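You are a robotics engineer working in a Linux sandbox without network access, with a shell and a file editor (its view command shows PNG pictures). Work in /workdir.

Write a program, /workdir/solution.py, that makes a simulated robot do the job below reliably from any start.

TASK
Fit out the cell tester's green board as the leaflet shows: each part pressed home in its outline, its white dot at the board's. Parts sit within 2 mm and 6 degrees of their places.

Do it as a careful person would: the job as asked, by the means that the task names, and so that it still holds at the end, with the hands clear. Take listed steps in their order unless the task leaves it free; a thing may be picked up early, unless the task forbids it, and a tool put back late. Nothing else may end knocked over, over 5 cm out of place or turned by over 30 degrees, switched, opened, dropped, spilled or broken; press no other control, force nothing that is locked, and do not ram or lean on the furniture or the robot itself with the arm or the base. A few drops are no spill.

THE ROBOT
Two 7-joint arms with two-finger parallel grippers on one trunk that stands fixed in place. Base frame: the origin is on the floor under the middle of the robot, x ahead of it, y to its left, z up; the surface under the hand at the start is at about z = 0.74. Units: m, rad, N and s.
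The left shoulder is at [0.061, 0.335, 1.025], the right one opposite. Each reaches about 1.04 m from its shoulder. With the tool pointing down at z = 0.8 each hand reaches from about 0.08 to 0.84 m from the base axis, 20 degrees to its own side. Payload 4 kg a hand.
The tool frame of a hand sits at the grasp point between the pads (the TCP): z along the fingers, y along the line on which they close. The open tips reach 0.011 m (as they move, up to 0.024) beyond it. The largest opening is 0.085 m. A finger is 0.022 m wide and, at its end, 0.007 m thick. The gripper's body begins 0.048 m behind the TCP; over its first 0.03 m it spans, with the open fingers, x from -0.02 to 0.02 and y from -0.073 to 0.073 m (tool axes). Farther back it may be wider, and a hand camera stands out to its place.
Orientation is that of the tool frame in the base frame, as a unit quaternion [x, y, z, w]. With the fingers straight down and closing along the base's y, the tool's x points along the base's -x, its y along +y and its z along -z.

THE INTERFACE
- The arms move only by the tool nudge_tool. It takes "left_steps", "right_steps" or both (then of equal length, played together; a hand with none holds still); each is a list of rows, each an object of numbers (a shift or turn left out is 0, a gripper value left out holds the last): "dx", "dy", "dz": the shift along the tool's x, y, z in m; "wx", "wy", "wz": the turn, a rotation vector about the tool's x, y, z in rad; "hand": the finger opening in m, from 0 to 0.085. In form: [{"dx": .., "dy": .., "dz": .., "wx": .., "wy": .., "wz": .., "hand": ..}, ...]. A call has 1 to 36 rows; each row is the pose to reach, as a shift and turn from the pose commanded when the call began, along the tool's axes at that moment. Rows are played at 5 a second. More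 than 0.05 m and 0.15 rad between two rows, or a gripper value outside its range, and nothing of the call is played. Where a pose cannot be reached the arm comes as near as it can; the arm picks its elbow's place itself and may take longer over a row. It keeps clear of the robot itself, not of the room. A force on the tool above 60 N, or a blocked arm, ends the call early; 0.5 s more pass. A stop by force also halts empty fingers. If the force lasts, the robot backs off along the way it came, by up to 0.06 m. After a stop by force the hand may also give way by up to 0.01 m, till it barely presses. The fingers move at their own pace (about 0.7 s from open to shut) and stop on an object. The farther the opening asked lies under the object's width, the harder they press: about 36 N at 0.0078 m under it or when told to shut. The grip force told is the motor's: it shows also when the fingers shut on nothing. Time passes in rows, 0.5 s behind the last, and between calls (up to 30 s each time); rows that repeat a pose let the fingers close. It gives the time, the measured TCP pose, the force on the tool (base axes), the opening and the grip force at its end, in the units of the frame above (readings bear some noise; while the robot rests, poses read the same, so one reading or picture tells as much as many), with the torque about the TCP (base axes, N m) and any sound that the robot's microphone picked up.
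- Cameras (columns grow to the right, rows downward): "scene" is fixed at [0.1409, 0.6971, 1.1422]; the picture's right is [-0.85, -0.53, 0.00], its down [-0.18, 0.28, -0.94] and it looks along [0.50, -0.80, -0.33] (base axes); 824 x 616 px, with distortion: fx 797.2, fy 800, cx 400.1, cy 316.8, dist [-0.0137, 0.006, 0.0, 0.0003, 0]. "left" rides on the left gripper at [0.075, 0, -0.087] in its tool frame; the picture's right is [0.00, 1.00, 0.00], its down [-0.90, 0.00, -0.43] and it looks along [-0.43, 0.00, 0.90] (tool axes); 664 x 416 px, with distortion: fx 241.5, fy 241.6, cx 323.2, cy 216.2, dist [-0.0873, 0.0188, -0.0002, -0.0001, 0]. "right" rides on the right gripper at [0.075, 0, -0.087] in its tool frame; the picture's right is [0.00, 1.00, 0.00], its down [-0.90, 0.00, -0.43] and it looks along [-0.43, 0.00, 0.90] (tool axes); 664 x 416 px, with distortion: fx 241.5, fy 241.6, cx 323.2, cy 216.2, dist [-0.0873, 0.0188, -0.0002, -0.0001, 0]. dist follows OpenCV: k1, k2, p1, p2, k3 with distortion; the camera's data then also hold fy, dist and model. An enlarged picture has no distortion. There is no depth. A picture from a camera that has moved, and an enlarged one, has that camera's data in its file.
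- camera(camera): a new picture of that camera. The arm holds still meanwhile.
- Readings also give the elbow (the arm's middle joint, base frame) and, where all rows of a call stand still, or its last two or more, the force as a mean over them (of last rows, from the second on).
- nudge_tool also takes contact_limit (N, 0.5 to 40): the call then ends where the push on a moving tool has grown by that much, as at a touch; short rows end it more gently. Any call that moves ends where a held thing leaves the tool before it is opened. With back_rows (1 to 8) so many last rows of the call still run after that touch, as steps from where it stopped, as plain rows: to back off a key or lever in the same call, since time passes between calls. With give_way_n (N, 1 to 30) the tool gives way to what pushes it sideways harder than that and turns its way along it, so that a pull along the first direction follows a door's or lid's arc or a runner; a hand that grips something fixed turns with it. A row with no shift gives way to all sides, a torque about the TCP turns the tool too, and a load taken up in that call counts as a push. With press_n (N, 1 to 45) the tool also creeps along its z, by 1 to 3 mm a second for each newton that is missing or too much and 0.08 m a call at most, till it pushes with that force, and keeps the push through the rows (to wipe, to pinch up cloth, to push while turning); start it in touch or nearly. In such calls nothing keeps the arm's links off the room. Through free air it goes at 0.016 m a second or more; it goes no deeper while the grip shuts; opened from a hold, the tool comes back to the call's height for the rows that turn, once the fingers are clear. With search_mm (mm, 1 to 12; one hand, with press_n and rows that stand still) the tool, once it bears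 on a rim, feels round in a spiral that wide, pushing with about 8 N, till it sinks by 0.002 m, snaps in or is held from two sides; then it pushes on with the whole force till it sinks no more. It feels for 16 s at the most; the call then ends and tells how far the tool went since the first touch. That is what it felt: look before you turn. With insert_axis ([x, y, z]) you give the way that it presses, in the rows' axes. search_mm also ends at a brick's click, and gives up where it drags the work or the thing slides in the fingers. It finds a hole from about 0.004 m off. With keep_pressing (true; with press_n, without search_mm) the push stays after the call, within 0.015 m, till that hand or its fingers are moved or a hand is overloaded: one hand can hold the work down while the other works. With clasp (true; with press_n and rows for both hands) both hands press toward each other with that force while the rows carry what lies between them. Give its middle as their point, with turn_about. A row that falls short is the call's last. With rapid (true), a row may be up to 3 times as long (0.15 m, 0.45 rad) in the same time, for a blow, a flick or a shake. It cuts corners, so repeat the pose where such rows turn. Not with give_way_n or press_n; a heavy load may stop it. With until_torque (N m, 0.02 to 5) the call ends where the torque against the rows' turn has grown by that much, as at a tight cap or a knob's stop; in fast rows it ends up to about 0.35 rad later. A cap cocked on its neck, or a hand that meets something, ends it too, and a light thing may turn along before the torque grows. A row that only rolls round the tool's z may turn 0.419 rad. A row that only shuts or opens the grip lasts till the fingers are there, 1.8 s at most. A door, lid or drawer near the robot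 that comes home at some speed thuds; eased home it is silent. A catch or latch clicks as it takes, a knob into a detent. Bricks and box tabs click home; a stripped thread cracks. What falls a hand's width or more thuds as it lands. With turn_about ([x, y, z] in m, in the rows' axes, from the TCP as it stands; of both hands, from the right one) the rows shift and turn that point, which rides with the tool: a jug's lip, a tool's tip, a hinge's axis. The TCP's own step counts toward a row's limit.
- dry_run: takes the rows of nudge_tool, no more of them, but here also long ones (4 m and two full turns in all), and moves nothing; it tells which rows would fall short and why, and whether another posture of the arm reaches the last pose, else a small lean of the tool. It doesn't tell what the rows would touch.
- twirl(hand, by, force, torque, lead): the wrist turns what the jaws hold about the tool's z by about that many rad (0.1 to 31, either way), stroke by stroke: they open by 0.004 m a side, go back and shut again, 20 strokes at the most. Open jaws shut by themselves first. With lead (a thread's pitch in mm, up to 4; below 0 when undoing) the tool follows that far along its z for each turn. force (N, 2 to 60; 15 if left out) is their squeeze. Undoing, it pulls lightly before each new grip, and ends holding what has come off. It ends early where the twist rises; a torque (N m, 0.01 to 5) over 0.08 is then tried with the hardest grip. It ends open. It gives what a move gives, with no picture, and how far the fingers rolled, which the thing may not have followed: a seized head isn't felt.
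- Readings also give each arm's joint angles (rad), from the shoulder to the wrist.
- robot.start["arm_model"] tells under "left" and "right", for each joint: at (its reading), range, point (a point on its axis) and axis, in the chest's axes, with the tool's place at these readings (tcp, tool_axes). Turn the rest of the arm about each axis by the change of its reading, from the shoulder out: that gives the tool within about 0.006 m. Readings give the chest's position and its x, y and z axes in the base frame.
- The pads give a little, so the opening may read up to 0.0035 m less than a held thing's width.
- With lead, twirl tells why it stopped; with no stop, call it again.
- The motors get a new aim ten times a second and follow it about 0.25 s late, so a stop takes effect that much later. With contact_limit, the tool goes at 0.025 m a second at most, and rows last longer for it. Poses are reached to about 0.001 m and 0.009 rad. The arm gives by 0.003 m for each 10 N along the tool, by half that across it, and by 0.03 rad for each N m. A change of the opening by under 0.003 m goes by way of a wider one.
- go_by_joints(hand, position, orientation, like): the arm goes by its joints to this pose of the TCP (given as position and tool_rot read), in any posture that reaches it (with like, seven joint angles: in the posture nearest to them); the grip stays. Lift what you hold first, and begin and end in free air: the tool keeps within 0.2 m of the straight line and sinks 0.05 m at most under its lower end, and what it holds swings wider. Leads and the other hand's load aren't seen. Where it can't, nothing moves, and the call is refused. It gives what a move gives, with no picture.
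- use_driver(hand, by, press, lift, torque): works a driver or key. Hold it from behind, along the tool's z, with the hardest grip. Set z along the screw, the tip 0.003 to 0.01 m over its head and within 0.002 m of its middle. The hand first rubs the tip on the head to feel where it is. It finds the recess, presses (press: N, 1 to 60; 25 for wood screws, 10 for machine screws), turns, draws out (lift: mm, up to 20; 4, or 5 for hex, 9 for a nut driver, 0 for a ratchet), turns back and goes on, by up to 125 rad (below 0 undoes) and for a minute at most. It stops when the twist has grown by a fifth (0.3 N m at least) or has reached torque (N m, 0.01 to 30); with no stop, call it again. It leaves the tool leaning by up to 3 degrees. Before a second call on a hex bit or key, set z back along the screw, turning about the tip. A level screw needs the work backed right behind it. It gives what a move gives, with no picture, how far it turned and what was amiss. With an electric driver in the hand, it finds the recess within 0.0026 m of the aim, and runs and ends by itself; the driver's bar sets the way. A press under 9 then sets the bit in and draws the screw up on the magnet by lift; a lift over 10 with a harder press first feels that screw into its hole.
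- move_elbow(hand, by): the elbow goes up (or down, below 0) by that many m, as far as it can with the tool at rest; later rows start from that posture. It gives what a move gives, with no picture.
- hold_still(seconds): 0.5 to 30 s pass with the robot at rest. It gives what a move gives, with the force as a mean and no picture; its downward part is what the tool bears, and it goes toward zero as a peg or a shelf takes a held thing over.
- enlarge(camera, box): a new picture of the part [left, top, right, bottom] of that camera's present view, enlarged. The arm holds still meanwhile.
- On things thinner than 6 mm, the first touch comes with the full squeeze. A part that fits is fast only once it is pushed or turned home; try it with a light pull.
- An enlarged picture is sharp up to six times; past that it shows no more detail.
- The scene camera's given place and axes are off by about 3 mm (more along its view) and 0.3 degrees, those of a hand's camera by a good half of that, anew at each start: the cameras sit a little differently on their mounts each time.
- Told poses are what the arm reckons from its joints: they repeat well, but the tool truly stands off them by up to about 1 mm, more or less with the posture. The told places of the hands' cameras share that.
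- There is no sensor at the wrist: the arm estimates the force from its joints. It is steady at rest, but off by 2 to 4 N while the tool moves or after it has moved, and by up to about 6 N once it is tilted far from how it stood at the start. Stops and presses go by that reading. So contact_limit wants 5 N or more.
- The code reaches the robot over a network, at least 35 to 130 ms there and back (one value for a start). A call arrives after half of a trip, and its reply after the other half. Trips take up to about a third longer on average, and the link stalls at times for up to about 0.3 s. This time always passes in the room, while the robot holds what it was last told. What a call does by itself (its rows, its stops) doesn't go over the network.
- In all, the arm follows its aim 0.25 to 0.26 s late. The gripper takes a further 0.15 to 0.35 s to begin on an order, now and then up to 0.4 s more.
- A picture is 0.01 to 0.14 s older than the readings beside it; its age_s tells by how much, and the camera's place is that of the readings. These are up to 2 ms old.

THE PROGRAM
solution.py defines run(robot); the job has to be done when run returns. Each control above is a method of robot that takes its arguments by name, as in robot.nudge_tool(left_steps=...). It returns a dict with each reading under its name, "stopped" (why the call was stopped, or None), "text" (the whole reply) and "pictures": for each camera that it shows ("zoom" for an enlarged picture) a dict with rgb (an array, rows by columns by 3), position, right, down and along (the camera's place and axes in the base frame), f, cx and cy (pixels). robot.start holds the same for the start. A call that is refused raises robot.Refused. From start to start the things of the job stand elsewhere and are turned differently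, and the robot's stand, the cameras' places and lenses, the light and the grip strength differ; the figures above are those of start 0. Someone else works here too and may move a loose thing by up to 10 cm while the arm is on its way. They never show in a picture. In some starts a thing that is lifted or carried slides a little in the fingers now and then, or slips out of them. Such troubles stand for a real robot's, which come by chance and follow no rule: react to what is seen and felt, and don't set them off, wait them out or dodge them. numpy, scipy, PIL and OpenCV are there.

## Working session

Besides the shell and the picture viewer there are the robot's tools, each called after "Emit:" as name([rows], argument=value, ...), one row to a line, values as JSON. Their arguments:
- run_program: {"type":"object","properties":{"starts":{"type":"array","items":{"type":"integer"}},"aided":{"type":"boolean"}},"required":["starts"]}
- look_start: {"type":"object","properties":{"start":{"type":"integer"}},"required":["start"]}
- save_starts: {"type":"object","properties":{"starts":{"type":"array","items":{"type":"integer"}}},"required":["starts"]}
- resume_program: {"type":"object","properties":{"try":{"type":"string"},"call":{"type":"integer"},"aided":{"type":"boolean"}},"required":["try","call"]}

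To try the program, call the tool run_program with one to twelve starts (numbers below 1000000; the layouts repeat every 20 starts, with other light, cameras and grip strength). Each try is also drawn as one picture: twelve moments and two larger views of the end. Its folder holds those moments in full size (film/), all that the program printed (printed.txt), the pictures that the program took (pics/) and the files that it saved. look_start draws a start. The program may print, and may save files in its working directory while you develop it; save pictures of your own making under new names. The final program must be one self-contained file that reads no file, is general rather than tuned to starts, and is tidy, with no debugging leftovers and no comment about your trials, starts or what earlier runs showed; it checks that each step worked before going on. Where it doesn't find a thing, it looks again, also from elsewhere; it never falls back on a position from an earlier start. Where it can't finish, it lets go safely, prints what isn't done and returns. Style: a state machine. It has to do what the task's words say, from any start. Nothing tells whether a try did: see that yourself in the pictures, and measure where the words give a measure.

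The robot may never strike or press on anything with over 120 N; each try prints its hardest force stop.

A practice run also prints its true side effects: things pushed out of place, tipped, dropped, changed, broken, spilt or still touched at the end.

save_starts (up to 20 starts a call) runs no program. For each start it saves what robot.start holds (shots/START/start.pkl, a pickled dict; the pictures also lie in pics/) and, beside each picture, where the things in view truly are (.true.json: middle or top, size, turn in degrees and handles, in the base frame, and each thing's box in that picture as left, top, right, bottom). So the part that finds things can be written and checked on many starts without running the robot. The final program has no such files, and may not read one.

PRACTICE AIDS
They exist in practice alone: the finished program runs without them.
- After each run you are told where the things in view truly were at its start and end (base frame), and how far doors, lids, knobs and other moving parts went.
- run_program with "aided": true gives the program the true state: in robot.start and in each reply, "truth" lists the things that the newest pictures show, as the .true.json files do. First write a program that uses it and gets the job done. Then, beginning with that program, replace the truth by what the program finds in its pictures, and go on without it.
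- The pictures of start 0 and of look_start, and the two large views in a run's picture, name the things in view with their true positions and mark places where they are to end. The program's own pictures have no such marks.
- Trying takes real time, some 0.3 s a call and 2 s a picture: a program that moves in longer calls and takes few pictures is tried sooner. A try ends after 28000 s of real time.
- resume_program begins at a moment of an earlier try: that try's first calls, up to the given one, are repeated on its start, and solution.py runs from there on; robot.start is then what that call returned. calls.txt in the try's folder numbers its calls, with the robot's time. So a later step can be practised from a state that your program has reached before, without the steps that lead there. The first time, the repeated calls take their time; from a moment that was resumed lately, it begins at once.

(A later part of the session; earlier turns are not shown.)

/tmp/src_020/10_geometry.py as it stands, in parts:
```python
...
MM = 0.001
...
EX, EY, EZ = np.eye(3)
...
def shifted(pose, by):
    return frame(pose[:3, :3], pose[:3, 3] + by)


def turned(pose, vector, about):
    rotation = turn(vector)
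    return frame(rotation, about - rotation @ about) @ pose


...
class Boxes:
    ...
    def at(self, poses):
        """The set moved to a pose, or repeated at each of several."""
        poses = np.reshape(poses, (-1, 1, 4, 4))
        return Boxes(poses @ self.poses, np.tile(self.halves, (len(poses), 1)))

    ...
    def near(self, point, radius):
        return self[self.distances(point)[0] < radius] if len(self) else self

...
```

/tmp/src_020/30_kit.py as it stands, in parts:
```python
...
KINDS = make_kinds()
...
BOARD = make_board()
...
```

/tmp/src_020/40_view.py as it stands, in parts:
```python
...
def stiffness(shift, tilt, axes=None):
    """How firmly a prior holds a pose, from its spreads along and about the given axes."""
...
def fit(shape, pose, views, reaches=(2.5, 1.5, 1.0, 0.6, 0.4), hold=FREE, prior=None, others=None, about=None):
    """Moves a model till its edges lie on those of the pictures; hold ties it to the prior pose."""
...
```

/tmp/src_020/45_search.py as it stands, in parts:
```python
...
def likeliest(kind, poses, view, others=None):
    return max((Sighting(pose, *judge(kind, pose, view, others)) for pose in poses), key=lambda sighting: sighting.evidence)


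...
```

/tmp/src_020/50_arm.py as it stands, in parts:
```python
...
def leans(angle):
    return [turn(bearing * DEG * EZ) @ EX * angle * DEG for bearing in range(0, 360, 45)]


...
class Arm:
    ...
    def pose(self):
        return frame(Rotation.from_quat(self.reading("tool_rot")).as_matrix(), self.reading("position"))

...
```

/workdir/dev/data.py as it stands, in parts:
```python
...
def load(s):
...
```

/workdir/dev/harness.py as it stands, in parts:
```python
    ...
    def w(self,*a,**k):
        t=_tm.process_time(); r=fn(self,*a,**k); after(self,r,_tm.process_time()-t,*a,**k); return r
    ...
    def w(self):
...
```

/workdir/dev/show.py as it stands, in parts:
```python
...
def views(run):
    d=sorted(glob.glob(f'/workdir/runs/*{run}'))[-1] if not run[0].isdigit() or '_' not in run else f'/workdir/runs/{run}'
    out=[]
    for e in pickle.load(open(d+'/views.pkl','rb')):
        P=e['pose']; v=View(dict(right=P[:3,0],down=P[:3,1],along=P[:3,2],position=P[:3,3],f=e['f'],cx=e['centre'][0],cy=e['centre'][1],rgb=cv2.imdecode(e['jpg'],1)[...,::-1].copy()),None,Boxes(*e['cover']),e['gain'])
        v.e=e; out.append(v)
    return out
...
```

View /workdir/v/s.png

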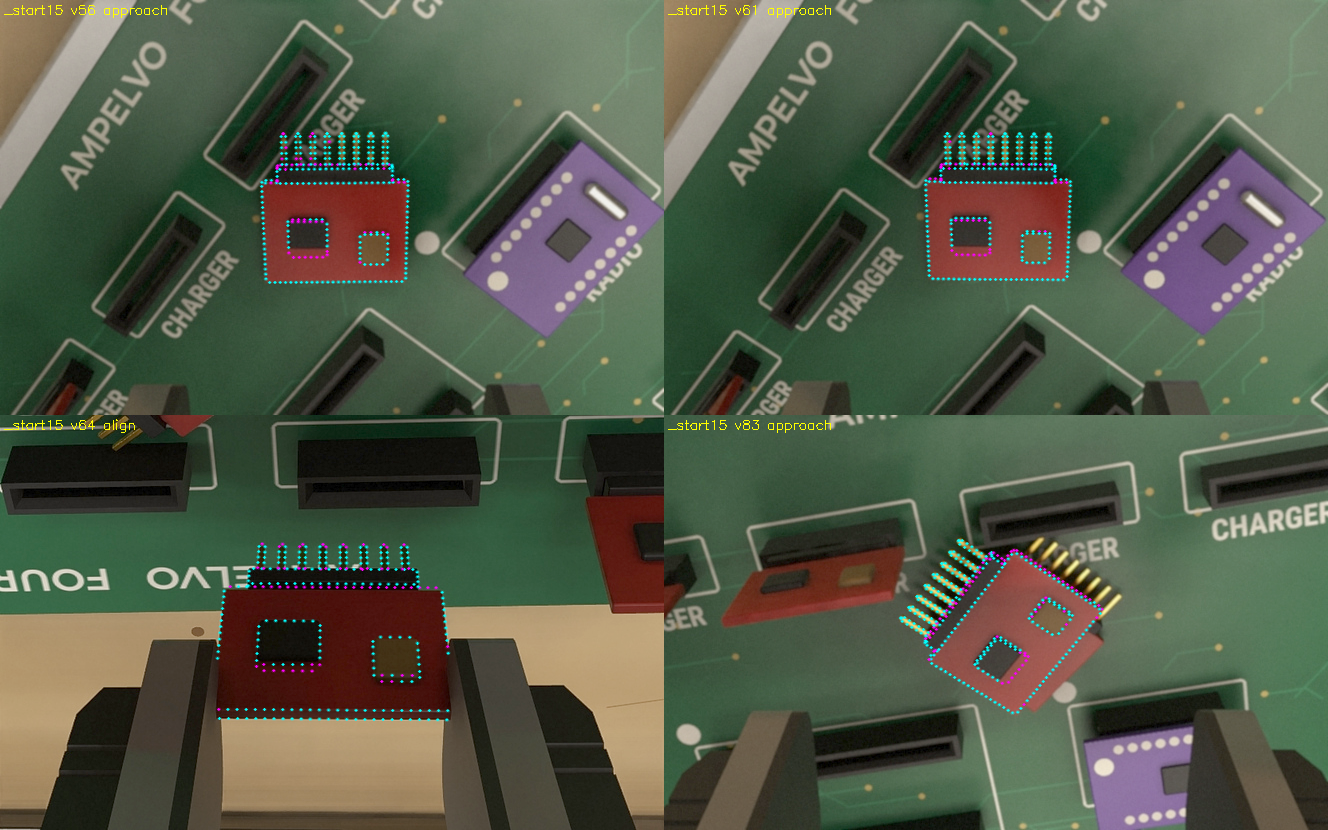

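```bash
cd /workdir; awk '$1>=919 && $1<=1300' runs/022_start15/log.txt | grep -v "settle\|tray\|sight" | cut -c1-130 | head -70; cat src/10_geometry.py | sed -n 1,150p
```

```text
 919.2 #675 !!! Trouble the card was not gripped
 919.2 #675 RECOVER card5
 924.0 #680 APPROACH card5
 924.0 #680     plan l Handover 20.7 x90@[0 2 24] > y0@[0 0 8] 0.9s
 933.5 #685     now True [628.2 -30.2 763.4] tilt 88 0.67
 933.5 #685     plan l Carry 15.6 r88@[5 2 13] 1.7s
 941.7 #690     now True [628.1 -32.3 763.9] tilt 91 0.67
 941.7 #690     plan r Carry 15.1 r91@[-2 2 8] 1.4s
 959.0 #698     now True [623.7 -32.2 763.8] tilt 92 0.75
 959.0 #698     plan l Carry 14.0 r92@[-2 2 8] 1.0s
 974.7 #706     now True [628.0 -32.3 763.8] tilt 91 0.65
 974.7 #706 !!! Trouble the card is seen differently each time
 974.7 #706 RECOVER card5
 979.1 #709 APPROACH card5
 979.1 #709     plan r Carry 15.0 r91@[-2 2 8] 1.5s
 994.5 #718     now True [623.3 -32.2 763.8] tilt 92 0.76
 994.5 #718     plan l Carry 14.0 r92@[-2 2 8] 1.0s
1010.2 #726     now True [627.9 -32.3 763.9] tilt 91 0.68
1010.2 #726     plan r Carry 15.0 r91@[-2 2 8] 1.2s
1025.0 #733     now True [623.4 -32.2 763.8] tilt 92 0.76
1025.0 #733     plan l Carry 14.1 r92@[-2 2 8] 1.0s
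1040.5 #741     now True [628.1 -32.4 763.8] tilt 91 0.68
1040.5 #741 !!! Trouble the card is seen differently each time
1040.5 #741 RECOVER card5
1044.9 #744 APPROACH card5
1044.9 #744     plan r Carry 15.1 r91@[-2 2 8] 1.2s
1062.1 #755     now True [623.7 -32.2 763.8] tilt 92 0.76
1062.1 #755     plan l Carry 14.4 r92@[-2 2 8] 1.0s
1077.6 #763     now True [628.2 -32.5 763.8] tilt 91 0.69
1077.6 #763     plan r Carry 15.0 r91@[-2 2 8] 1.3s
1093.9 #771     now True [623.5 -32.0 763.8] tilt 92 0.78
1093.9 #771     plan l Carry 14.0 r92@[-2 2 8] 1.0s
1109.4 #779     now True [628.3 -32.5 763.8] tilt 91 0.66
1109.4 #779 !!! Trouble the card is seen differently each time
1109.4 #779 RECOVER card5
1113.7 #782 APPROACH card5
1113.7 #782     plan r Carry 14.9 r91@[-2 2 8] 1.4s
1127.2 #789     now True [623.6 -32.3 763.8] tilt 92 0.75
1127.2 #789     plan l Carry 14.0 r92@[-2 2 8] 0.8s
1141.5 #796     now True [628.0 -32.3 763.8] tilt 91 0.68
1141.5 #796     plan r Carry 15.0 r91@[-2 2 8] 1.3s
1157.8 #804     now True [623.2 -32.2 763.8] tilt 92 0.76
1157.8 #804     plan l Carry 14.1 r92@[-2 2 8] 0.9s
1173.5 #812     now True [628.2 -32.5 763.9] tilt 91 0.67
1173.5 #812 !!! Trouble the card is seen differently each time
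1173.5 #812 RECOVER card5
1177.6 #815 APPROACH card5
1177.6 #815     plan r Carry 14.8 r91@[-2 2 8] 1.4s
1195.3 #826     now True [623.4 -32.2 763.8] tilt 92 0.76
1195.3 #826     plan r Carry 14.1 r92@[-2 2 8] 0.9s
1200.4 #830     now True [623.8 -32.5 763.8] tilt 92 0.76
1200.4 #830 PICK card5
1206.4 #834     nudge r {'contact_limit': 9.0} pos [625.2 -33.1 784.3] F [-0.5 1.7 0.9] w 50.3  
1209.2 #836     nudge r {'contact_limit': 6.0} pos [625.5 -33.0 783.0] F [-1.5 0.6 3.9] w 50.3  
1213.7 #839 INSPECT card5
1215.8 #842     v104 hold d [1.5 0.0 -4.0] [-1.0 -1.0 -1.5] e 0.77 c 0.95 SLID free
1215.8 #842     plan none 0.0s
1215.8 #842 PUT_ASIDE card5
1215.8 #842 SET_DOWN card5
1221.3 #846     nudge r {'contact_limit': 6.0} pos [465.1 -26.1 769.9] F [0.4 0.5 1.2] w 35.5  
1224.2 #847     nudge r {'contact_limit': 6.0} pos [465.1 -26.1 763.4] F [0.9 -0.1 0.2] w 35.5 TOUCH 
1225.2 #848     release at [-0.2 -0.3 0.7][0.2 0.0 -0.0] F [0.7 0.1 0.1]
1228.0 #850 APPROACH card5
1228.0 #850     plan r Handover 6.7 x90@[0 4 1] > x15@[0 4 18] 1.2s
1234.5 #855     now True [464.0 -25.6 742.1] tilt 91 0.82
1234.5 #855     plan r Handover 13.7 x90@[0 2 1] > x15@[0 4 18] 0.8s
1238.1 #858     now True [464.1 -25.2 742.1] tilt 91 0.82
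1238.1 #858 PICK card5
1243.8 #862     nudge r {'contact_limit': 9.0} pos [467.0 -19.2 763.7] F [0.5 1.6 2.6] w 40.0  
1247.7 #865     nudge r {'contact_limit': 6.0} pos [467.5 -19.1 762.8] F [0.5 1.4 5.6] w 40.3  
# ---------------------------------------------------------------- geometry

MM = 0.001
DEG = math.pi / 180
EX, EY, EZ = np.eye(3)


def unit(v):
    v = np.asarray(v, float)
    return v / np.maximum(np.linalg.norm(v, axis=-1, keepdims=True), 1e-12)


def turn(vector):
    return Rotation.from_rotvec(vector).as_matrix()


def turn_vector(matrix):
    return Rotation.from_matrix(matrix).as_rotvec()


def frame(rotation=None, position=(0, 0, 0)):
    pose = np.eye(4)
    if rotation is not None:
        pose[:3, :3] = rotation
    pose[:3, 3] = position
    return pose


HALF_TURN = frame(turn(math.pi * EZ))


def inverse(pose):
    return np.linalg.inv(pose)


def apply(pose, points):
    return np.asarray(points, float) @ pose[:3, :3].T + pose[:3, 3]


def shifted(pose, by):
    return frame(pose[:3, :3], pose[:3, 3] + by)


def turned(pose, vector, about):
    rotation = turn(vector)
    return frame(rotation, about - rotation @ about) @ pose


def swing(a, b):
    """The shortest turn that takes direction a to direction b, as a rotation vector."""
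    axis = np.cross(a, b)
    sine = np.linalg.norm(axis)
    if sine < 1e-9:
        return np.zeros(3) if a @ b > 0 else math.pi * unit(np.cross(a, [0.3, 0.5, 0.8]))
    return axis / sine * math.atan2(sine, a @ b)


def gap(a, b):
    """Distance and angle between two poses."""
    return np.linalg.norm(a[:3, 3] - b[:3, 3]), np.linalg.norm(turn_vector(a[:3, :3].T @ b[:3, :3]))


def angles_between(rotations, rotation):
    return np.arccos(np.clip(((rotations * rotation).sum((-2, -1)) - 1) / 2, -1, 1))


class Boxes:
    """A set of oriented boxes."""

    def __init__(self, poses=(), halves=()):
        self.poses = np.reshape(poses, (-1, 4, 4)).astype(float)
        self.halves = np.reshape(halves, (-1, 3)).astype(float)

    @staticmethod
    def between(*corner_pairs):
        """Boxes along the axes, from pairs of opposite corners in mm."""
        pairs = np.array(corner_pairs, float) * MM
        return Boxes([frame(None, p.mean(0)) for p in pairs], abs(pairs[:, 1] - pairs[:, 0]) / 2)

    def __len__(self):
        return len(self.halves)

    def __add__(self, other):
        return Boxes(np.concatenate([self.poses, other.poses]), np.concatenate([self.halves, other.halves]))

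    def __getitem__(self, chosen):
        return Boxes(self.poses[chosen], self.halves[chosen])

    def at(self, poses):
        """The set moved to a pose, or repeated at each of several."""
        poses = np.reshape(poses, (-1, 1, 4, 4))
        return Boxes(poses @ self.poses, np.tile(self.halves, (len(poses), 1)))

    def grown(self, by):
        return Boxes(self.poses, np.maximum(self.halves + by, 1e-5))

    def corners(self):
        signs = np.array(list(itertools.product((-1, 1), repeat=3)))
        local = signs * self.halves[:, None]
        return local @ self.poses[:, :3, :3].transpose(0, 2, 1) + self.poses[:, None, :3, 3]

    def distances(self, points):
        """Distance of each point to each box."""
        local = (np.reshape(points, (1, -1, 3)) - self.poses[:, None, :3, 3]) @ self.poses[:, :3, :3]
        return np.linalg.norm(np.maximum(abs(local) - self.halves[:, None], 0), axis=-1).T

    def near(self, point, radius):
        return self[self.distances(point)[0] < radius] if len(self) else self

    def hide(self, points, eye):
        """Tells for each point whether a box lies between it and the eye."""
        if not len(self) or not len(points):
            return np.zeros(len(points), bool)
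        axes, centres = self.poses[:, :3, :3], self.poses[:, None, :3, 3]
        start = (points[None] - centres) @ axes
        ray = (eye - centres) @ axes - start
        ray[abs(ray) < 1e-12] = 1e-12
        middle, reach = -start / ray, self.halves[:, None] / abs(ray)
        enter, leave = (middle - reach).max(2), (middle + reach).min(2)
        return ((enter < leave) & (leave > 0) & (enter < 1)).any(0)

    def clearances(self, other, enough):
        """For each box, a lower bound of its distance to another set; below 0 where they overlap."""
        least = np.full(len(self), float(enough))
        if not len(self) or not len(other):
            return least
        near = other.distances(self.poses[:, :3, 3]) < (np.linalg.norm(self.halves, axis=1) + enough)[:, None]
        near &= (self.distances(other.poses[:, :3, 3]) < (np.linalg.norm(other.halves, axis=1) + enough)[:, None]).T
        i, j = np.nonzero(near)
        a, b = self.poses[i, :3, :3].transpose(0, 2, 1), other.poses[j, :3, :3].transpose(0, 2, 1)
        crossed = np.cross(a[:, :, None], b[:, None] + 1e-5).reshape(-1, 9, 3)
        axes = np.concatenate([a, b, unit(crossed)], 1)
        apart = abs(axes @ (other.poses[j, :3, 3] - self.poses[i, :3, 3])[..., None])
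        apart -= abs(axes @ a.transpose(0, 2, 1)) @ self.halves[i][..., None]
        apart -= abs(axes @ b.transpose(0, 2, 1)) @ other.halves[j][..., None]
        np.minimum.at(least, i, apart[..., 0].max(1))
        return least

    def room(self, poses, other, enough=0.01):
        """For each of several poses, how far this set stays there from another."""
        poses = np.reshape(poses, (-1, 4, 4))
        found = [self.at(poses[k:k + 200]).clearances(other, enough).reshape(-1, len(self)).min(1)
                 for k in range(0, len(poses), 200)]
        return np.concatenate(found) if found else np.zeros(0)

    def lowest(self, poses):
        """The height of the set's lowest corner at a pose, or at each of several."""
        return self.at(poses).corners()[..., 2].reshape(*np.shape(poses)[:-2], -1).min(-1)
```

```bash
cd /workdir; cat src/30_kit.py; sed -n 95,181p src/40_view.py
```

```text
class Kind:
    """A kind of part. Its origin is the middle of the face that seats, its pins point along -z.

    grips lists, for each way of pinching it, the closing axis (0 for x, 1 for y, None for any way
    across a round body), the width, and the face that the pads touch (half length, foot, top).
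    rests lists the directions that may point up while it lies on the table.
    """

    def __init__(self, name, colour, shape, grips, rows, symmetry=1, flat=None):
        self.name, self.colour, self.shape, self.grips = name, colour, shape, grips
        self.rows = rows
        self.symmetry = symmetry
        self.round = grips[0][0] is None
        self.rests = [EZ] if len(rows) != 1 or self.round else [EY, -EY]
        if name == "relay" or self.round:
            self.rests += [EX, -EX, EY, -EY]
        self.boxes = shape.solid + shape.blades
        self.corners = self.boxes.corners().reshape(-1, 3)
        self.middle = (self.corners.min(0) + self.corners.max(0)) / 2
        self.radius = np.linalg.norm(self.corners - self.middle, axis=1).max()
        self.top = self.corners[:, 2].max()
        self.flat = np.array([0, 0, self.top]) if flat is None else np.array(flat) * MM

    def angle(self, a, b):
        """The angle between two poses, less what the part's symmetry hides."""
        between = a[:3, :3].T @ b[:3, :3]
        across = between[0, 0] + between[1, 1]
        across = {0: 1 + between[2, 2], 1: across, 2: abs(across)}[self.symmetry]
        return math.acos(np.clip((across + between[2, 2] - 1) / 2, -1, 1))

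    def likeness(self, pose):
        """In how many turns about its own axis the part looks the same from above; 0 stands for all."""
        if self.name == "relay" and pose[2, 2] < 0.6:
            return 2
        return 0 if self.round else self.symmetry

    def twin(self, pose, like, symmetry=None):
        """Of the poses that look the same as this one, the nearest to another."""
        count = self.symmetry if symmetry is None else symmetry
        between = pose[:3, :3].T @ like[:3, :3]
        angle = math.atan2(between[1, 0] - between[0, 1], between[0, 0] + between[1, 1])
        if count:
            angle = round(angle * count / (2 * math.pi)) * 2 * math.pi / count
        return pose @ frame(turn(angle * EZ))


def pin_rows(count, spacing=None):
    return [(count, 0.0)] if spacing is None else [(count, -spacing / 2), (count, spacing / 2)]


def module(name, colour, size, rows, dot, fittings, flat):
    shape, foot, top = Shape().box((0, 0, 2.45), (*size, 1.6), colour), 2.45, 4.05
    for count, y in rows:
        shape.box((0, y, 0), (count * 2.54, 2.5, foot), "black").pins(count, y)
        for x in (np.arange(count) - (count - 1) / 2) * 2.54:
            shape.dot((x, y, top), 1.8)
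    shape.dot((*dot, top), 3.6)
    for x, fitting, tint, radius in fittings:
        shape.box((x, 0, top), fitting, tint, radius, foot=False)
    grips = [(0, size[0], size[1] / 2, foot, top), (1, size[1], size[0] / 2, foot, top)]
    return Kind(name, colour, shape, grips, rows, flat=flat)


def make_kinds():
    card = Shape().box((0, 0, 2.6), (26, 1.6, 19.4), "red", 0.2).box((0, 0, 0), (20.3, 2.5, 2.6), "black").pins(8, 0)
    for side in (-1, 1):
        card.box((-5 * side, 1.4 * side, 9.5), (7, 1.2, 7), "black", 0.3).box((7 * side, 1.4 * side, 12), (5, 1.2, 6), "brown", 0.3)
    relay = Shape().box((0, 0, 0), (19, 15.55, 15.55), "orange", 0.8).pins(5, -5).pins(5, 5).dot((-6.85, 5, 15.55), 3.5)
    plug = Shape().box((0, 0, 0), (20, 13, 14), "green", 0.9).pins(6, 0).dot((-7.3, 4.1, 14), 3.5)
    for x in (-5, 0, 5):
        plug.panel((x, -6.5, 5.95), 1.67 * EX, 2.03 * EZ, -1, "black").dot((x, -0.95, 14), 3.7, "metal")
    fuse = Shape().box((0, 0, 0), (19, 4.5, 10.2), "yellow", 0.5).box((0, 0, 10), (19, 6, 3), "yellow", 0.5).pins(6, 0)
    buzzer = Shape(0.7).drum((0, 0, 0), 14, 9.3, "black").drum((0, 0, 9.3), 12.8, 0.7, "black")
    buzzer.dot((0, 0, 10), 2.45, "metal").pins(3, 0)
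    knob = Shape().drum((0, 0, 0), 19.7, 15, "grey").dot((0, 0, 16), 18, "grey").dot((0, 0, 0), 6.6, "black", -1)
    knob.solid += Boxes.between(((-6, -6, 15), (6, 6, 15.9)))
    kinds = [
        module("processor", "blue", (52, 27), pin_rows(18, 22.86), (-23.1, 8.1),
               [(8, (18.4, 16, 3), "metal", 0.3), (-23, (6.2, 9, 3.2), "metal", 1.2), (-10, (5, 5, 0.8), "black", 0.2)],
               (3, 0, 7.05)),
        module("radio", "purple", (30, 20), pin_rows(8, 15.24), (-12, 4.5),
               [(10, (3.6, 9.4, 1.9), "metal", 0.9), (1, (5.8, 5.8, 1), "black", 0.2)], (0, 0, 5.5)),
        module("display", "black", (42, 30), pin_rows(7, 25.4), (-18.1, 9.55),
               [(3, (33.7, 21.1, 2.05), "black", 0.3)], (0, 0, 6.1)),
        Kind("card", "red", card, [(0, 26, 0.8, 2.6, 22), (1, 4, 9, 9.5, 18)], pin_rows(8), 2),
        Kind("relay", "orange", relay, [(0, 19, 7, 0.8, 14.7), (1, 15.5, 8.7, 0.8, 14.7)], pin_rows(5, 10)),
        Kind("plug", "green", plug, [(0, 20, 5.6, 0.9, 13.1), (1, 13, 9.1, 0.9, 13.1)], pin_rows(6)),
        Kind("fuse", "yellow", fuse, [(0, 19, 2, 0.5, 12.5), (1, 6, 9, 10.3, 12.7)], pin_rows(6), 2),
        Kind("buzzer", "black", buzzer, [(None, 14, 0.5, 0, 9.3)], pin_rows(3), 2),
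        Kind("knob", "grey", knob, [(None, 20, 0.8, 0, 15)], [], 0),
    ]
    return {kind.name: kind for kind in kinds}


KINDS = make_kinds()

# The leaflet's places in the order of its steps, in mm from the middle of the green board.
# The board's x runs along its title; its white dots lie towards -x and +y, like those of the parts.
LEAFLET = [
    ("processor", -62, -6),
    ("radio", 0, -6), ("display", 66, -6),
    ("card", -90, 46), ("card", -52, 46), ("card", -14, 46), ("card", 24, 46),
    ("relay", 60, 44), ("relay", 94, 44),
    ("plug", -88, -54), ("plug", -48, -54),
    ("knob", 84, -54), ("buzzer", 40, -54), ("fuse", -4, -54),
]
OUTLINES = {"processor": (52, 27), "radio": (30, 20), "display": (42, 30), "card": (26, 7), "relay": (19, 15.5),
            "plug": (20, 13), "knob": (20, 20), "buzzer": (14, 14), "fuse": (19, 7)}
SOCKET_HEIGHT = 8.0
SHAFT_TOP = 16.4
BOARD_HEIGHT = 21.6 * MM
TRAY_HEIGHT = 6 * MM
TRAY_SPOTS = [(-66, 58), (8, 58), (72, 58), (-66, 0), (8, 0), (-40, -52), (48, -52)]
TRAY_KINDS = [["processor", "relay", "card", "card", "plug", "fuse", "buzzer"],
              ["display", "radio", "relay", "card", "card", "plug", "knob"]]


def add_sockets(shape, kind, x, y, colour):
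    for count, offset in kind.rows:
        shape.box((x, y + offset, 0), (count * 2.54 + 3, 5.3, SOCKET_HEIGHT), colour)
        shape.panel((x, y + offset, SOCKET_HEIGHT), (count * 1.27 + 0.5) * EX, 1.7 * EY, 0)


def make_board():
    board = Shape(1.5).panel((0, 0, 0), 109.8 * EX, 74.9 * EY, 0)
    for name, x, y in LEAFLET:
        width, depth = OUTLINES[name]
        board.panel((x, y, 0), (width / 2 + 1.82) * EX, (depth / 2 + 1.82) * EY, LINE, corner=1.5)
        if KINDS[name].symmetry == 1:
            board.dot((x - width / 2 - 2.05, y + depth / 2 + 5.05, 0), 4.45)
        add_sockets(board, KINDS[name], x, y, "black")
        if name == "knob":
            board.box((x, y, 0), (11.8, 11.8, 7), "metal").drum((x, y, 7), 5.9, SHAFT_TOP - 7.8, "metal")
    board.solid += Boxes.between(((-110, -75, -1.6), (110, 75, -0.05)), ((-118, -83, -21.6), (118, 83, -9.6)))
    return board


def make_tray(names):
    tray = Shape(2.0).box((0, 0, -6), (220, 190, 6), "grey", 0.5)
    for name, (x, y) in zip(names, TRAY_SPOTS):
        add_sockets(tray, KINDS[name], x, y, "pink")
        if name == "knob":
            tray.drum((x, y, 0), 5.5, 7, "pink")
    return tray


def make_bore():
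    """The rim of the bore in the knob's underside."""
    bore = Shape()
    rim = bore.ring(3.9)
    bore.add_edge(3.9 * rim, np.cross(rim, EZ), -EZ, -EZ)
    return bore


BORE = make_bore()
BOARD = make_board()
TRAYS = [make_tray(names) for names in TRAY_KINDS]


    how far off the found edges lie in those directions, and how clear they are (0 to 1).
    """
    rows, points, across, _ = shape.outline(apply(inverse(pose), view.eye))
    points, across = apply(pose, points), across @ pose[:3, :3].T
    pixels, depth = view.project(points)
    kept = view.inside(pixels) & ((shape.edges[rows, 15] == 0) | (reach < 1.1 * MM))
    kept[kept] = ~(view.cover if others is None else view.cover + others).hide(points[kept], view.eye)
    rows, points, across, pixels, depth = (a[kept] for a in (rows, points, across, pixels, depth))
    if not len(rows):
        return rows, points, points, depth, depth
    tangent = unit(view.project(points + 1e-4 * shape.edges[rows, 3:6] @ pose[:3, :3].T)[0] - pixels)
    normal = tangent[:, ::-1] * (1, -1)
    normal *= np.sign(((view.project(points + 1e-4 * across)[0] - pixels) * normal).sum(1))[:, None]

    size = depth / view.f
    span = max(2.5, reach / np.median(size))
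    steps = np.linspace(-span, span, 2 * min(12, math.ceil(span / 0.7)) + 1)
    by_column, by_row, level = view.slopes(1.0 if span < 10 else 2.0)
    grid = pixels[:, None] + steps[:, None] * normal[:, None]
    du, dv = sample(by_column, grid), sample(by_row, grid)
    slope = du * normal[:, None, :1] + dv * normal[:, None, 1:]
    aslant = np.linalg.norm(du * tangent[:, None, :1] + dv * tangent[:, None, 1:], axis=2)
    contrast = shape.edges[rows, 14:15]
    height = np.where(contrast != 0, np.maximum(-contrast * slope.sum(2), 0) / math.sqrt(3), np.linalg.norm(slope, axis=2))
    line = contrast[:, 0] == LINE
    height[line] = np.maximum(-np.gradient(slope[line].sum(2), steps, axis=1), 0)
    strength = np.maximum(height - aslant, 0) / sample(level, grid)
    clarity = strength ** 2 / (strength ** 2 + 0.035 ** 2)
    peak = np.zeros(height.shape, bool)
    peak[:, 1:-1] = (height[:, 1:-1] > height[:, :-2]) & (height[:, 1:-1] >= height[:, 2:])
    merit = peak * clarity * np.exp(-(steps / span) ** 2)
    n, k = np.arange(len(rows)), np.clip(merit.argmax(1), 1, len(steps) - 2)
    before, top, after = height[n, k - 1], height[n, k], height[n, k + 1]
    fine = np.clip(0.5 * (after - before) / np.maximum(2 * top - before - after, 1e-6), -0.5, 0.5)
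    offset = (steps[k] + fine * (steps[1] - steps[0])) * size
    flat = (pixels - view.centre) / view.f
    direction = np.column_stack([normal, -(normal * flat).sum(1)]) @ view.pose[:3, :3].T
    return rows, points, direction, offset, (peak * clarity)[n, k]


def stiffness(shift, tilt, axes=None):
    """How firmly a prior holds a pose, from its spreads along and about the given axes."""
    axes = np.eye(3) if axes is None else axes
    matrix = np.zeros((6, 6))
    for k, spread in ((0, shift), (3, tilt)):
        matrix[k:k + 3, k:k + 3] = axes @ np.diag(1 / (np.ones(3) * spread) ** 2) @ axes.T
    return matrix


EDGE_SPREAD = 0.25 * MM
FREE = stiffness(0.01, 0.3)


def fit(shape, pose, views, reaches=(2.5, 1.5, 1.0, 0.6, 0.4), hold=FREE, prior=None, others=None, about=None):
    """Moves a model till its edges lie on those of the pictures; hold ties it to the prior pose."""
    prior = pose if prior is None else prior
    pivot = np.zeros(3) if about is None else apply(inverse(pose), about)
    for reach in reaches:
        found = [match_edges(shape, pose, view, reach * MM, others) for view in views]
        _, points, direction, offset, clarity = (np.concatenate(column) for column in zip(*found))
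        centre = apply(pose, pivot)
        jacobian = np.hstack([direction, np.cross(points - centre, direction)])
        pull = np.concatenate([apply(prior, pivot) - centre, turn_vector(prior[:3, :3] @ pose[:3, :3].T)])
        step = np.zeros(6)
        for scale in (0.6, 0.4, 0.25, 0.2):
            weight = clarity / (1 + ((offset - jacobian @ step) / (scale * reach * MM)) ** 2) / EDGE_SPREAD ** 2
            step = np.linalg.solve(jacobian.T @ (weight[:, None] * jacobian) + hold,
                                   jacobian.T @ (weight * offset) + hold @ pull)
        pose = shifted(turned(pose, step[3:], centre), step[:3])
    return pose


def crowding(places, size):
    """For each point of a plane, how many share its square of this size."""
    _, square, counts = np.unique(np.round(places / size) @ (1, 1j), return_inverse=True, return_counts=True)
    return counts[square]


def agreement(shape, pose, view, others=None):
    """For each visible edge point, its row, the length of edge that it stands for in mm, and how well
    an edge of the picture lies on it (0 to 1)."""
    rows, points, _, offset, clarity = match_edges(shape, pose, view, 0.5 * MM, others)
    size = view.project(pose[:3, 3])[1] / view.f
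    lengths = shape.step / crowding(view.project(points)[0] * size, shape.step * MM)
    return rows, lengths, clarity * np.exp(-0.5 * (offset / math.hypot(0.2 * MM, 0.7 * size)) ** 2)
```

```bash
cd /workdir; sed -n 181,200p src/40_view.py; grep -n "def judge" -A32 src/45_search.py | head -80; grep -n "def likeliest" -A12 src/*.py | head -30; cat dev/ed.py
cat > dev/t11.py <<'E'
from show import *
import re,multiprocessing as mp
NM={'processor':'processor','radio':'radio','display':'display','card':'card','relay':'relay','plug':'plug','knob':'knob','buzzer':'buzzer','fuse':'fuse'}
def one(run):
    try: V=views(run)
    except Exception: return []
    out=[]
    for m in re.finditer(r'v(\d+) seen (\w+) (\S+)',open(f'/workdir/runs/{run}/log.txt').read()):
        n,name,r=int(m[1]),m[2],m[3]; v=V[n]; kind=KINDS[name]
        P=[p for k,p in v.e['items'] if k==name][-1]; seat=shifted(P,-(0 if r=='NONE' else float(r))*MM*EZ)
        bs=[p for w in V[max(n-15,0):n+2] for k,p in w.e['items'] if k=='board']; board=bs[-1]
        tr=[t for t in v.e['truth'] or [] if name in t['name']]
        if not tr: continue
        t=min(tr,key=lambda t:np.linalg.norm(np.array(t['centre'][:2])-seat[:2,3]))
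        hold=stiffness((0.1*MM,0.1*MM,0.003),0.01); oth=BOARD.solid[:-2].at(board).near(seat[:3,3],0.03)
        A=likeliest(kind,[fit(kind.shape,shifted(seat,h*MM*EZ),[v],(1.4,1,.6,.4),hold) for h in (-1,1,3,5,7)],v,oth)
        h2=stiffness((0.1*MM,0.1*MM,0.003),(0.05,0.05,0.01))
        B=likeliest(kind,[fit(kind.shape,shifted(turned(seat,l,seat[:3,3]),h*MM*EZ),[v],(1.4,1,.6,.4),h2) for h in (1,3) for l in leans(10)[::2]],v,oth)
        f=lambda S:((S.pose[2,3]-seat[2,3])/MM,math.degrees(math.acos(min(S.pose[:3,2]@seat[:3,2],1))),S.edges,S.evidence)
        out.append((run,n,name,v.e['state'],t['tilt'],t['centre'][2],*f(A),*f(B)))
    return out
if __name__=='__main__':
    runs=[os.path.basename(d) for p in ('019','020','021','022') for d in sorted(glob.glob(f'/workdir/runs/{p}_*'))]
    with mp.Pool(3) as p: R=sum(p.map(one,runs,1),[])
    pickle.dump(R,open('/workdir/v/t11.pkl','wb')); print(len(R))
E
cd dev; nproc; time python3 t11.py
```

```text
16:def judge(kind, pose, view, others=None):
17-    """How well a pose explains a picture: the sum of its evidence, and its share of edges and of colour."""
18-    rows, lengths, marks = agreement(kind.shape, pose, view, others)
19-    points, colours, areas = kind.shape.surface(apply(inverse(pose), view.eye))
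20-    points = apply(pose, points)
21-    pixels = view.project(points)[0]
22-    seen = view.inside(pixels) & ~(view.cover if others is None else view.cover + others).hide(points, view.eye)
23-    if not len(rows) or not seen.any():
24-        return -math.inf, 0.0, 0.0
25-    likeness = np.zeros(len(points))
26-    for colour in set(colours[seen]):
27-        chosen = seen & (colours == colour)
28-        likeness[chosen] = sample(view.likeness(colour), pixels[chosen])
29-    weights = areas * seen * np.where(colours == "white", 2, colours != "brown")
30-    par = np.where(np.isin(colours, ["grey", "metal", "gold"]), 0.85, 0.5)
31-    evidence = weights @ (likeness - par) + EDGE_WORTH * lengths @ (marks - EDGE_PAR)
32-    return evidence, lengths @ marks / lengths.sum(), weights @ likeness / max(weights.sum(), 1e-6)
33-
34-
35-class Gallery:
36-    """How a kind of part looks from all sides, as coarse templates of colours and edges."""
37-
38-    REACH, PLAY, SLANTS, DISTANCE = 16, 6, 6, 0.2
39-
40-    def __init__(self, kind, sides=200, rolls=48):
41-        self.kind = kind
42-        self.cell = kind.radius / (self.REACH - 2.5)
43-        self.colours = sorted({kind.colour, "black", "white"} & set(kind.shape.colours))
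44-        width = 2 * self.REACH + 1
45-        heights = 1 - (np.arange(sides) + 0.5) * 2 / sides
46-        bearings = np.arange(sides) * math.pi * (3 - math.sqrt(5))
47-        eyes = np.stack([np.cos(bearings), np.sin(bearings), 0 * heights], 1) * np.sqrt(1 - heights ** 2)[:, None] + heights[:, None] * EZ
48-        if kind.symmetry == 0:
src/45_search.py:172:def likeliest(kind, poses, view, others=None):
src/45_search.py-173-    return max((Sighting(pose, *judge(kind, pose, view, others)) for pose in poses), key=lambda sighting: sighting.evidence)
src/45_search.py-174-
src/45_search.py-175-
src/45_search.py-176-def dot_evidence(kind, pose, view):
src/45_search.py-177-    """How much better a pose explains a picture than the same pose with its dot at the other end."""
src/45_search.py-178-    return judge(kind, pose, view)[0] - judge(kind, pose @ HALF_TURN, view)[0]
src/45_search.py-179-
src/45_search.py-180-
src/45_search.py-181-def right_way_round(kind, pose, view):
src/45_search.py-182-    """A pose, turned round where the picture clearly shows the part's dot or the knob's bore at the other end."""
src/45_search.py-183-    if kind.name == "knob":
src/45_search.py-184-        middle = apply(pose, kind.middle)
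def sub(f,a,b,n=1):
    import glob
    f=glob.glob(f'/workdir/src/{f}*')[0] if '/' not in f else f
    s=open(f).read(); assert s.count(a)>=1,(f,a); assert n!=1 or s.count(a)==1,('many',f,a); open(f,'w').write(s.replace(a,b))
def between(f,a,b,new):
    import glob
    f=glob.glob(f'/workdir/src/{f}*')[0] if '/' not in f else f
    s=open(f).read(); i=s.index(a); j=s.index(b,i) if b else len(s); open(f,'w').write(s[:i]+new+s[j:])
2
525
real	1m45.688s
user	3m19.320s
sys	0m2.495s
```

```bash
cd /workdir/dev; python3 - <<'E'
import pickle,numpy as np
R=pickle.load(open('../v/t11.pkl','rb'))
for st in('verify','check'):
  for k in sorted({r[2] for r in R}):
    a=np.array([r[4:] for r in R if r[2]==k and r[3]==st and r[4]<=2],float)
    if len(a): print(st,k,len(a),'h %.1f..%.1f'%(a[:,2].min(),a[:,2].max()),'tiltA med %.1f max %.1f'%(np.median(a[:,3]),a[:,3].max()),'eA min %.2f'%a[:,4].min(),'tiltB max %.1f'%a[:,7].max(),'eB-eA max %.2f'%(a[:,8]-a[:,4]).max())
for r in R:
    if r[4]>2 or r[7]>3.5 or abs(r[6])>2 or r[13]>r[9]+10 and r[11]>3: print(*[f'{x:.2f}' if isinstance(x,float) else x for x in r])
E
```

```text
verify buzzer 17 h 0.1..0.6 tiltA med 0.1 max 0.4 eA min 0.72 tiltB max 0.7 eB-eA max 0.01
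verify card 95 h -1.3..1.4 tiltA med 0.8 max 2.0 eA min 0.63 tiltB max 9.2 eB-eA max 0.00
verify display 27 h -0.6..1.1 tiltA med 0.3 max 1.6 eA min 0.76 tiltB max 7.8 eB-eA max 0.04
verify fuse 21 h -0.3..0.9 tiltA med 0.9 max 1.8 eA min 0.54 tiltB max 4.9 eB-eA max 0.12
verify knob 13 h -0.2..0.5 tiltA med 0.2 max 0.3 eA min 0.75 tiltB max 6.5 eB-eA max -0.01
verify plug 30 h -0.6..0.7 tiltA med 0.7 max 1.3 eA min 0.81 tiltB max 2.5 eB-eA max 0.05
verify processor 15 h -0.7..-0.2 tiltA med 0.3 max 0.8 eA min 0.81 tiltB max 14.2 eB-eA max 0.00
verify radio 27 h -0.5..0.9 tiltA med 0.4 max 0.8 eA min 0.86 tiltB max 1.3 eB-eA max 0.01
verify relay 27 h -0.3..0.9 tiltA med 0.6 max 1.6 eA min 0.83 tiltB max 4.9 eB-eA max 0.07
check buzzer 13 h -1.0..5.1 tiltA med 0.1 max 0.2 eA min 0.00 tiltB max 10.2 eB-eA max 0.06
check card 88 h -1.4..1.5 tiltA med 0.4 max 1.7 eA min 0.66 tiltB max 9.6 eB-eA max 0.03
check display 22 h -0.6..1.0 tiltA med 0.4 max 1.8 eA min 0.75 tiltB max 8.1 eB-eA max 0.01
check fuse 19 h -1.0..0.8 tiltA med 0.5 max 1.0 eA min 0.00 tiltB max 10.0 eB-eA max 0.24
check knob 13 h 0.1..0.6 tiltA med 0.2 max 0.3 eA min 0.77 tiltB max 6.3 eB-eA max 0.01
check plug 26 h -1.0..0.6 tiltA med 0.3 max 0.7 eA min 0.00 tiltB max 10.0 eB-eA max 0.18
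check processor 13 h -0.8..-0.1 tiltA med 0.4 max 0.7 eA min 0.74 tiltB max 11.5 eB-eA max 0.00
check radio 23 h -0.9..1.1 tiltA med 0.4 max 1.1 eA min 0.75 tiltB max 1.9 eB-eA max 0.01
check relay 24 h -0.0..1.0 tiltA med 0.5 max 1.7 eA min 0.82 tiltB max 7.4 eB-eA max 0.02
019_start7 83 relay verify 3 0.78 0.70 1.60 0.87 245.75 0.22 3.81 0.90 256.39
019_start7 137 relay check 3 0.78 1.30 2.01 0.87 229.33 1.21 2.58 0.89 236.50
020_start0 200 relay check 3 0.78 1.60 1.28 0.91 225.44 0.75 3.55 0.88 224.58
020_start0 205 buzzer check 0 0.77 5.15 0.06 0.11 -6.34 2.64 10.25 0.17 -1.57
020_start1 238 fuse verify 2 0.77 -0.30 1.82 0.62 140.91 0.01 4.89 0.74 157.75
022_start13 109 card check 5 0.78 1.81 2.79 0.60 60.88 1.49 5.18 0.66 79.83
022_start15 113 card verify 3 0.78 1.48 0.89 0.64 231.73 1.93 4.06 0.53 189.46
022_start15 179 radio check 3 0.77 -0.20 1.74 0.86 416.81 -0.17 2.29 0.88 423.43
022_start17 151 display check 12 0.77 2.72 0.01 0.24 221.64 3.17 9.44 0.32 314.59
022_start17 157 display verify 12 0.77 -0.44 1.55 0.42 303.52 2.25 12.28 0.88 623.52
022_start17 159 display verify 10 0.77 0.70 3.07 0.50 330.67 0.17 9.55 0.89 597.18
022_start2 132 display check 6 0.77 2.33 5.24 0.77 710.09 2.38 6.38 0.84 746.55
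022_start9 84 card verify 4 0.78 1.50 2.62 0.64 205.89 1.78 4.53 0.71 220.18
022_start9 107 card check 3 0.78 0.83 1.32 0.70 72.23 0.16 3.34 0.71 77.54
```

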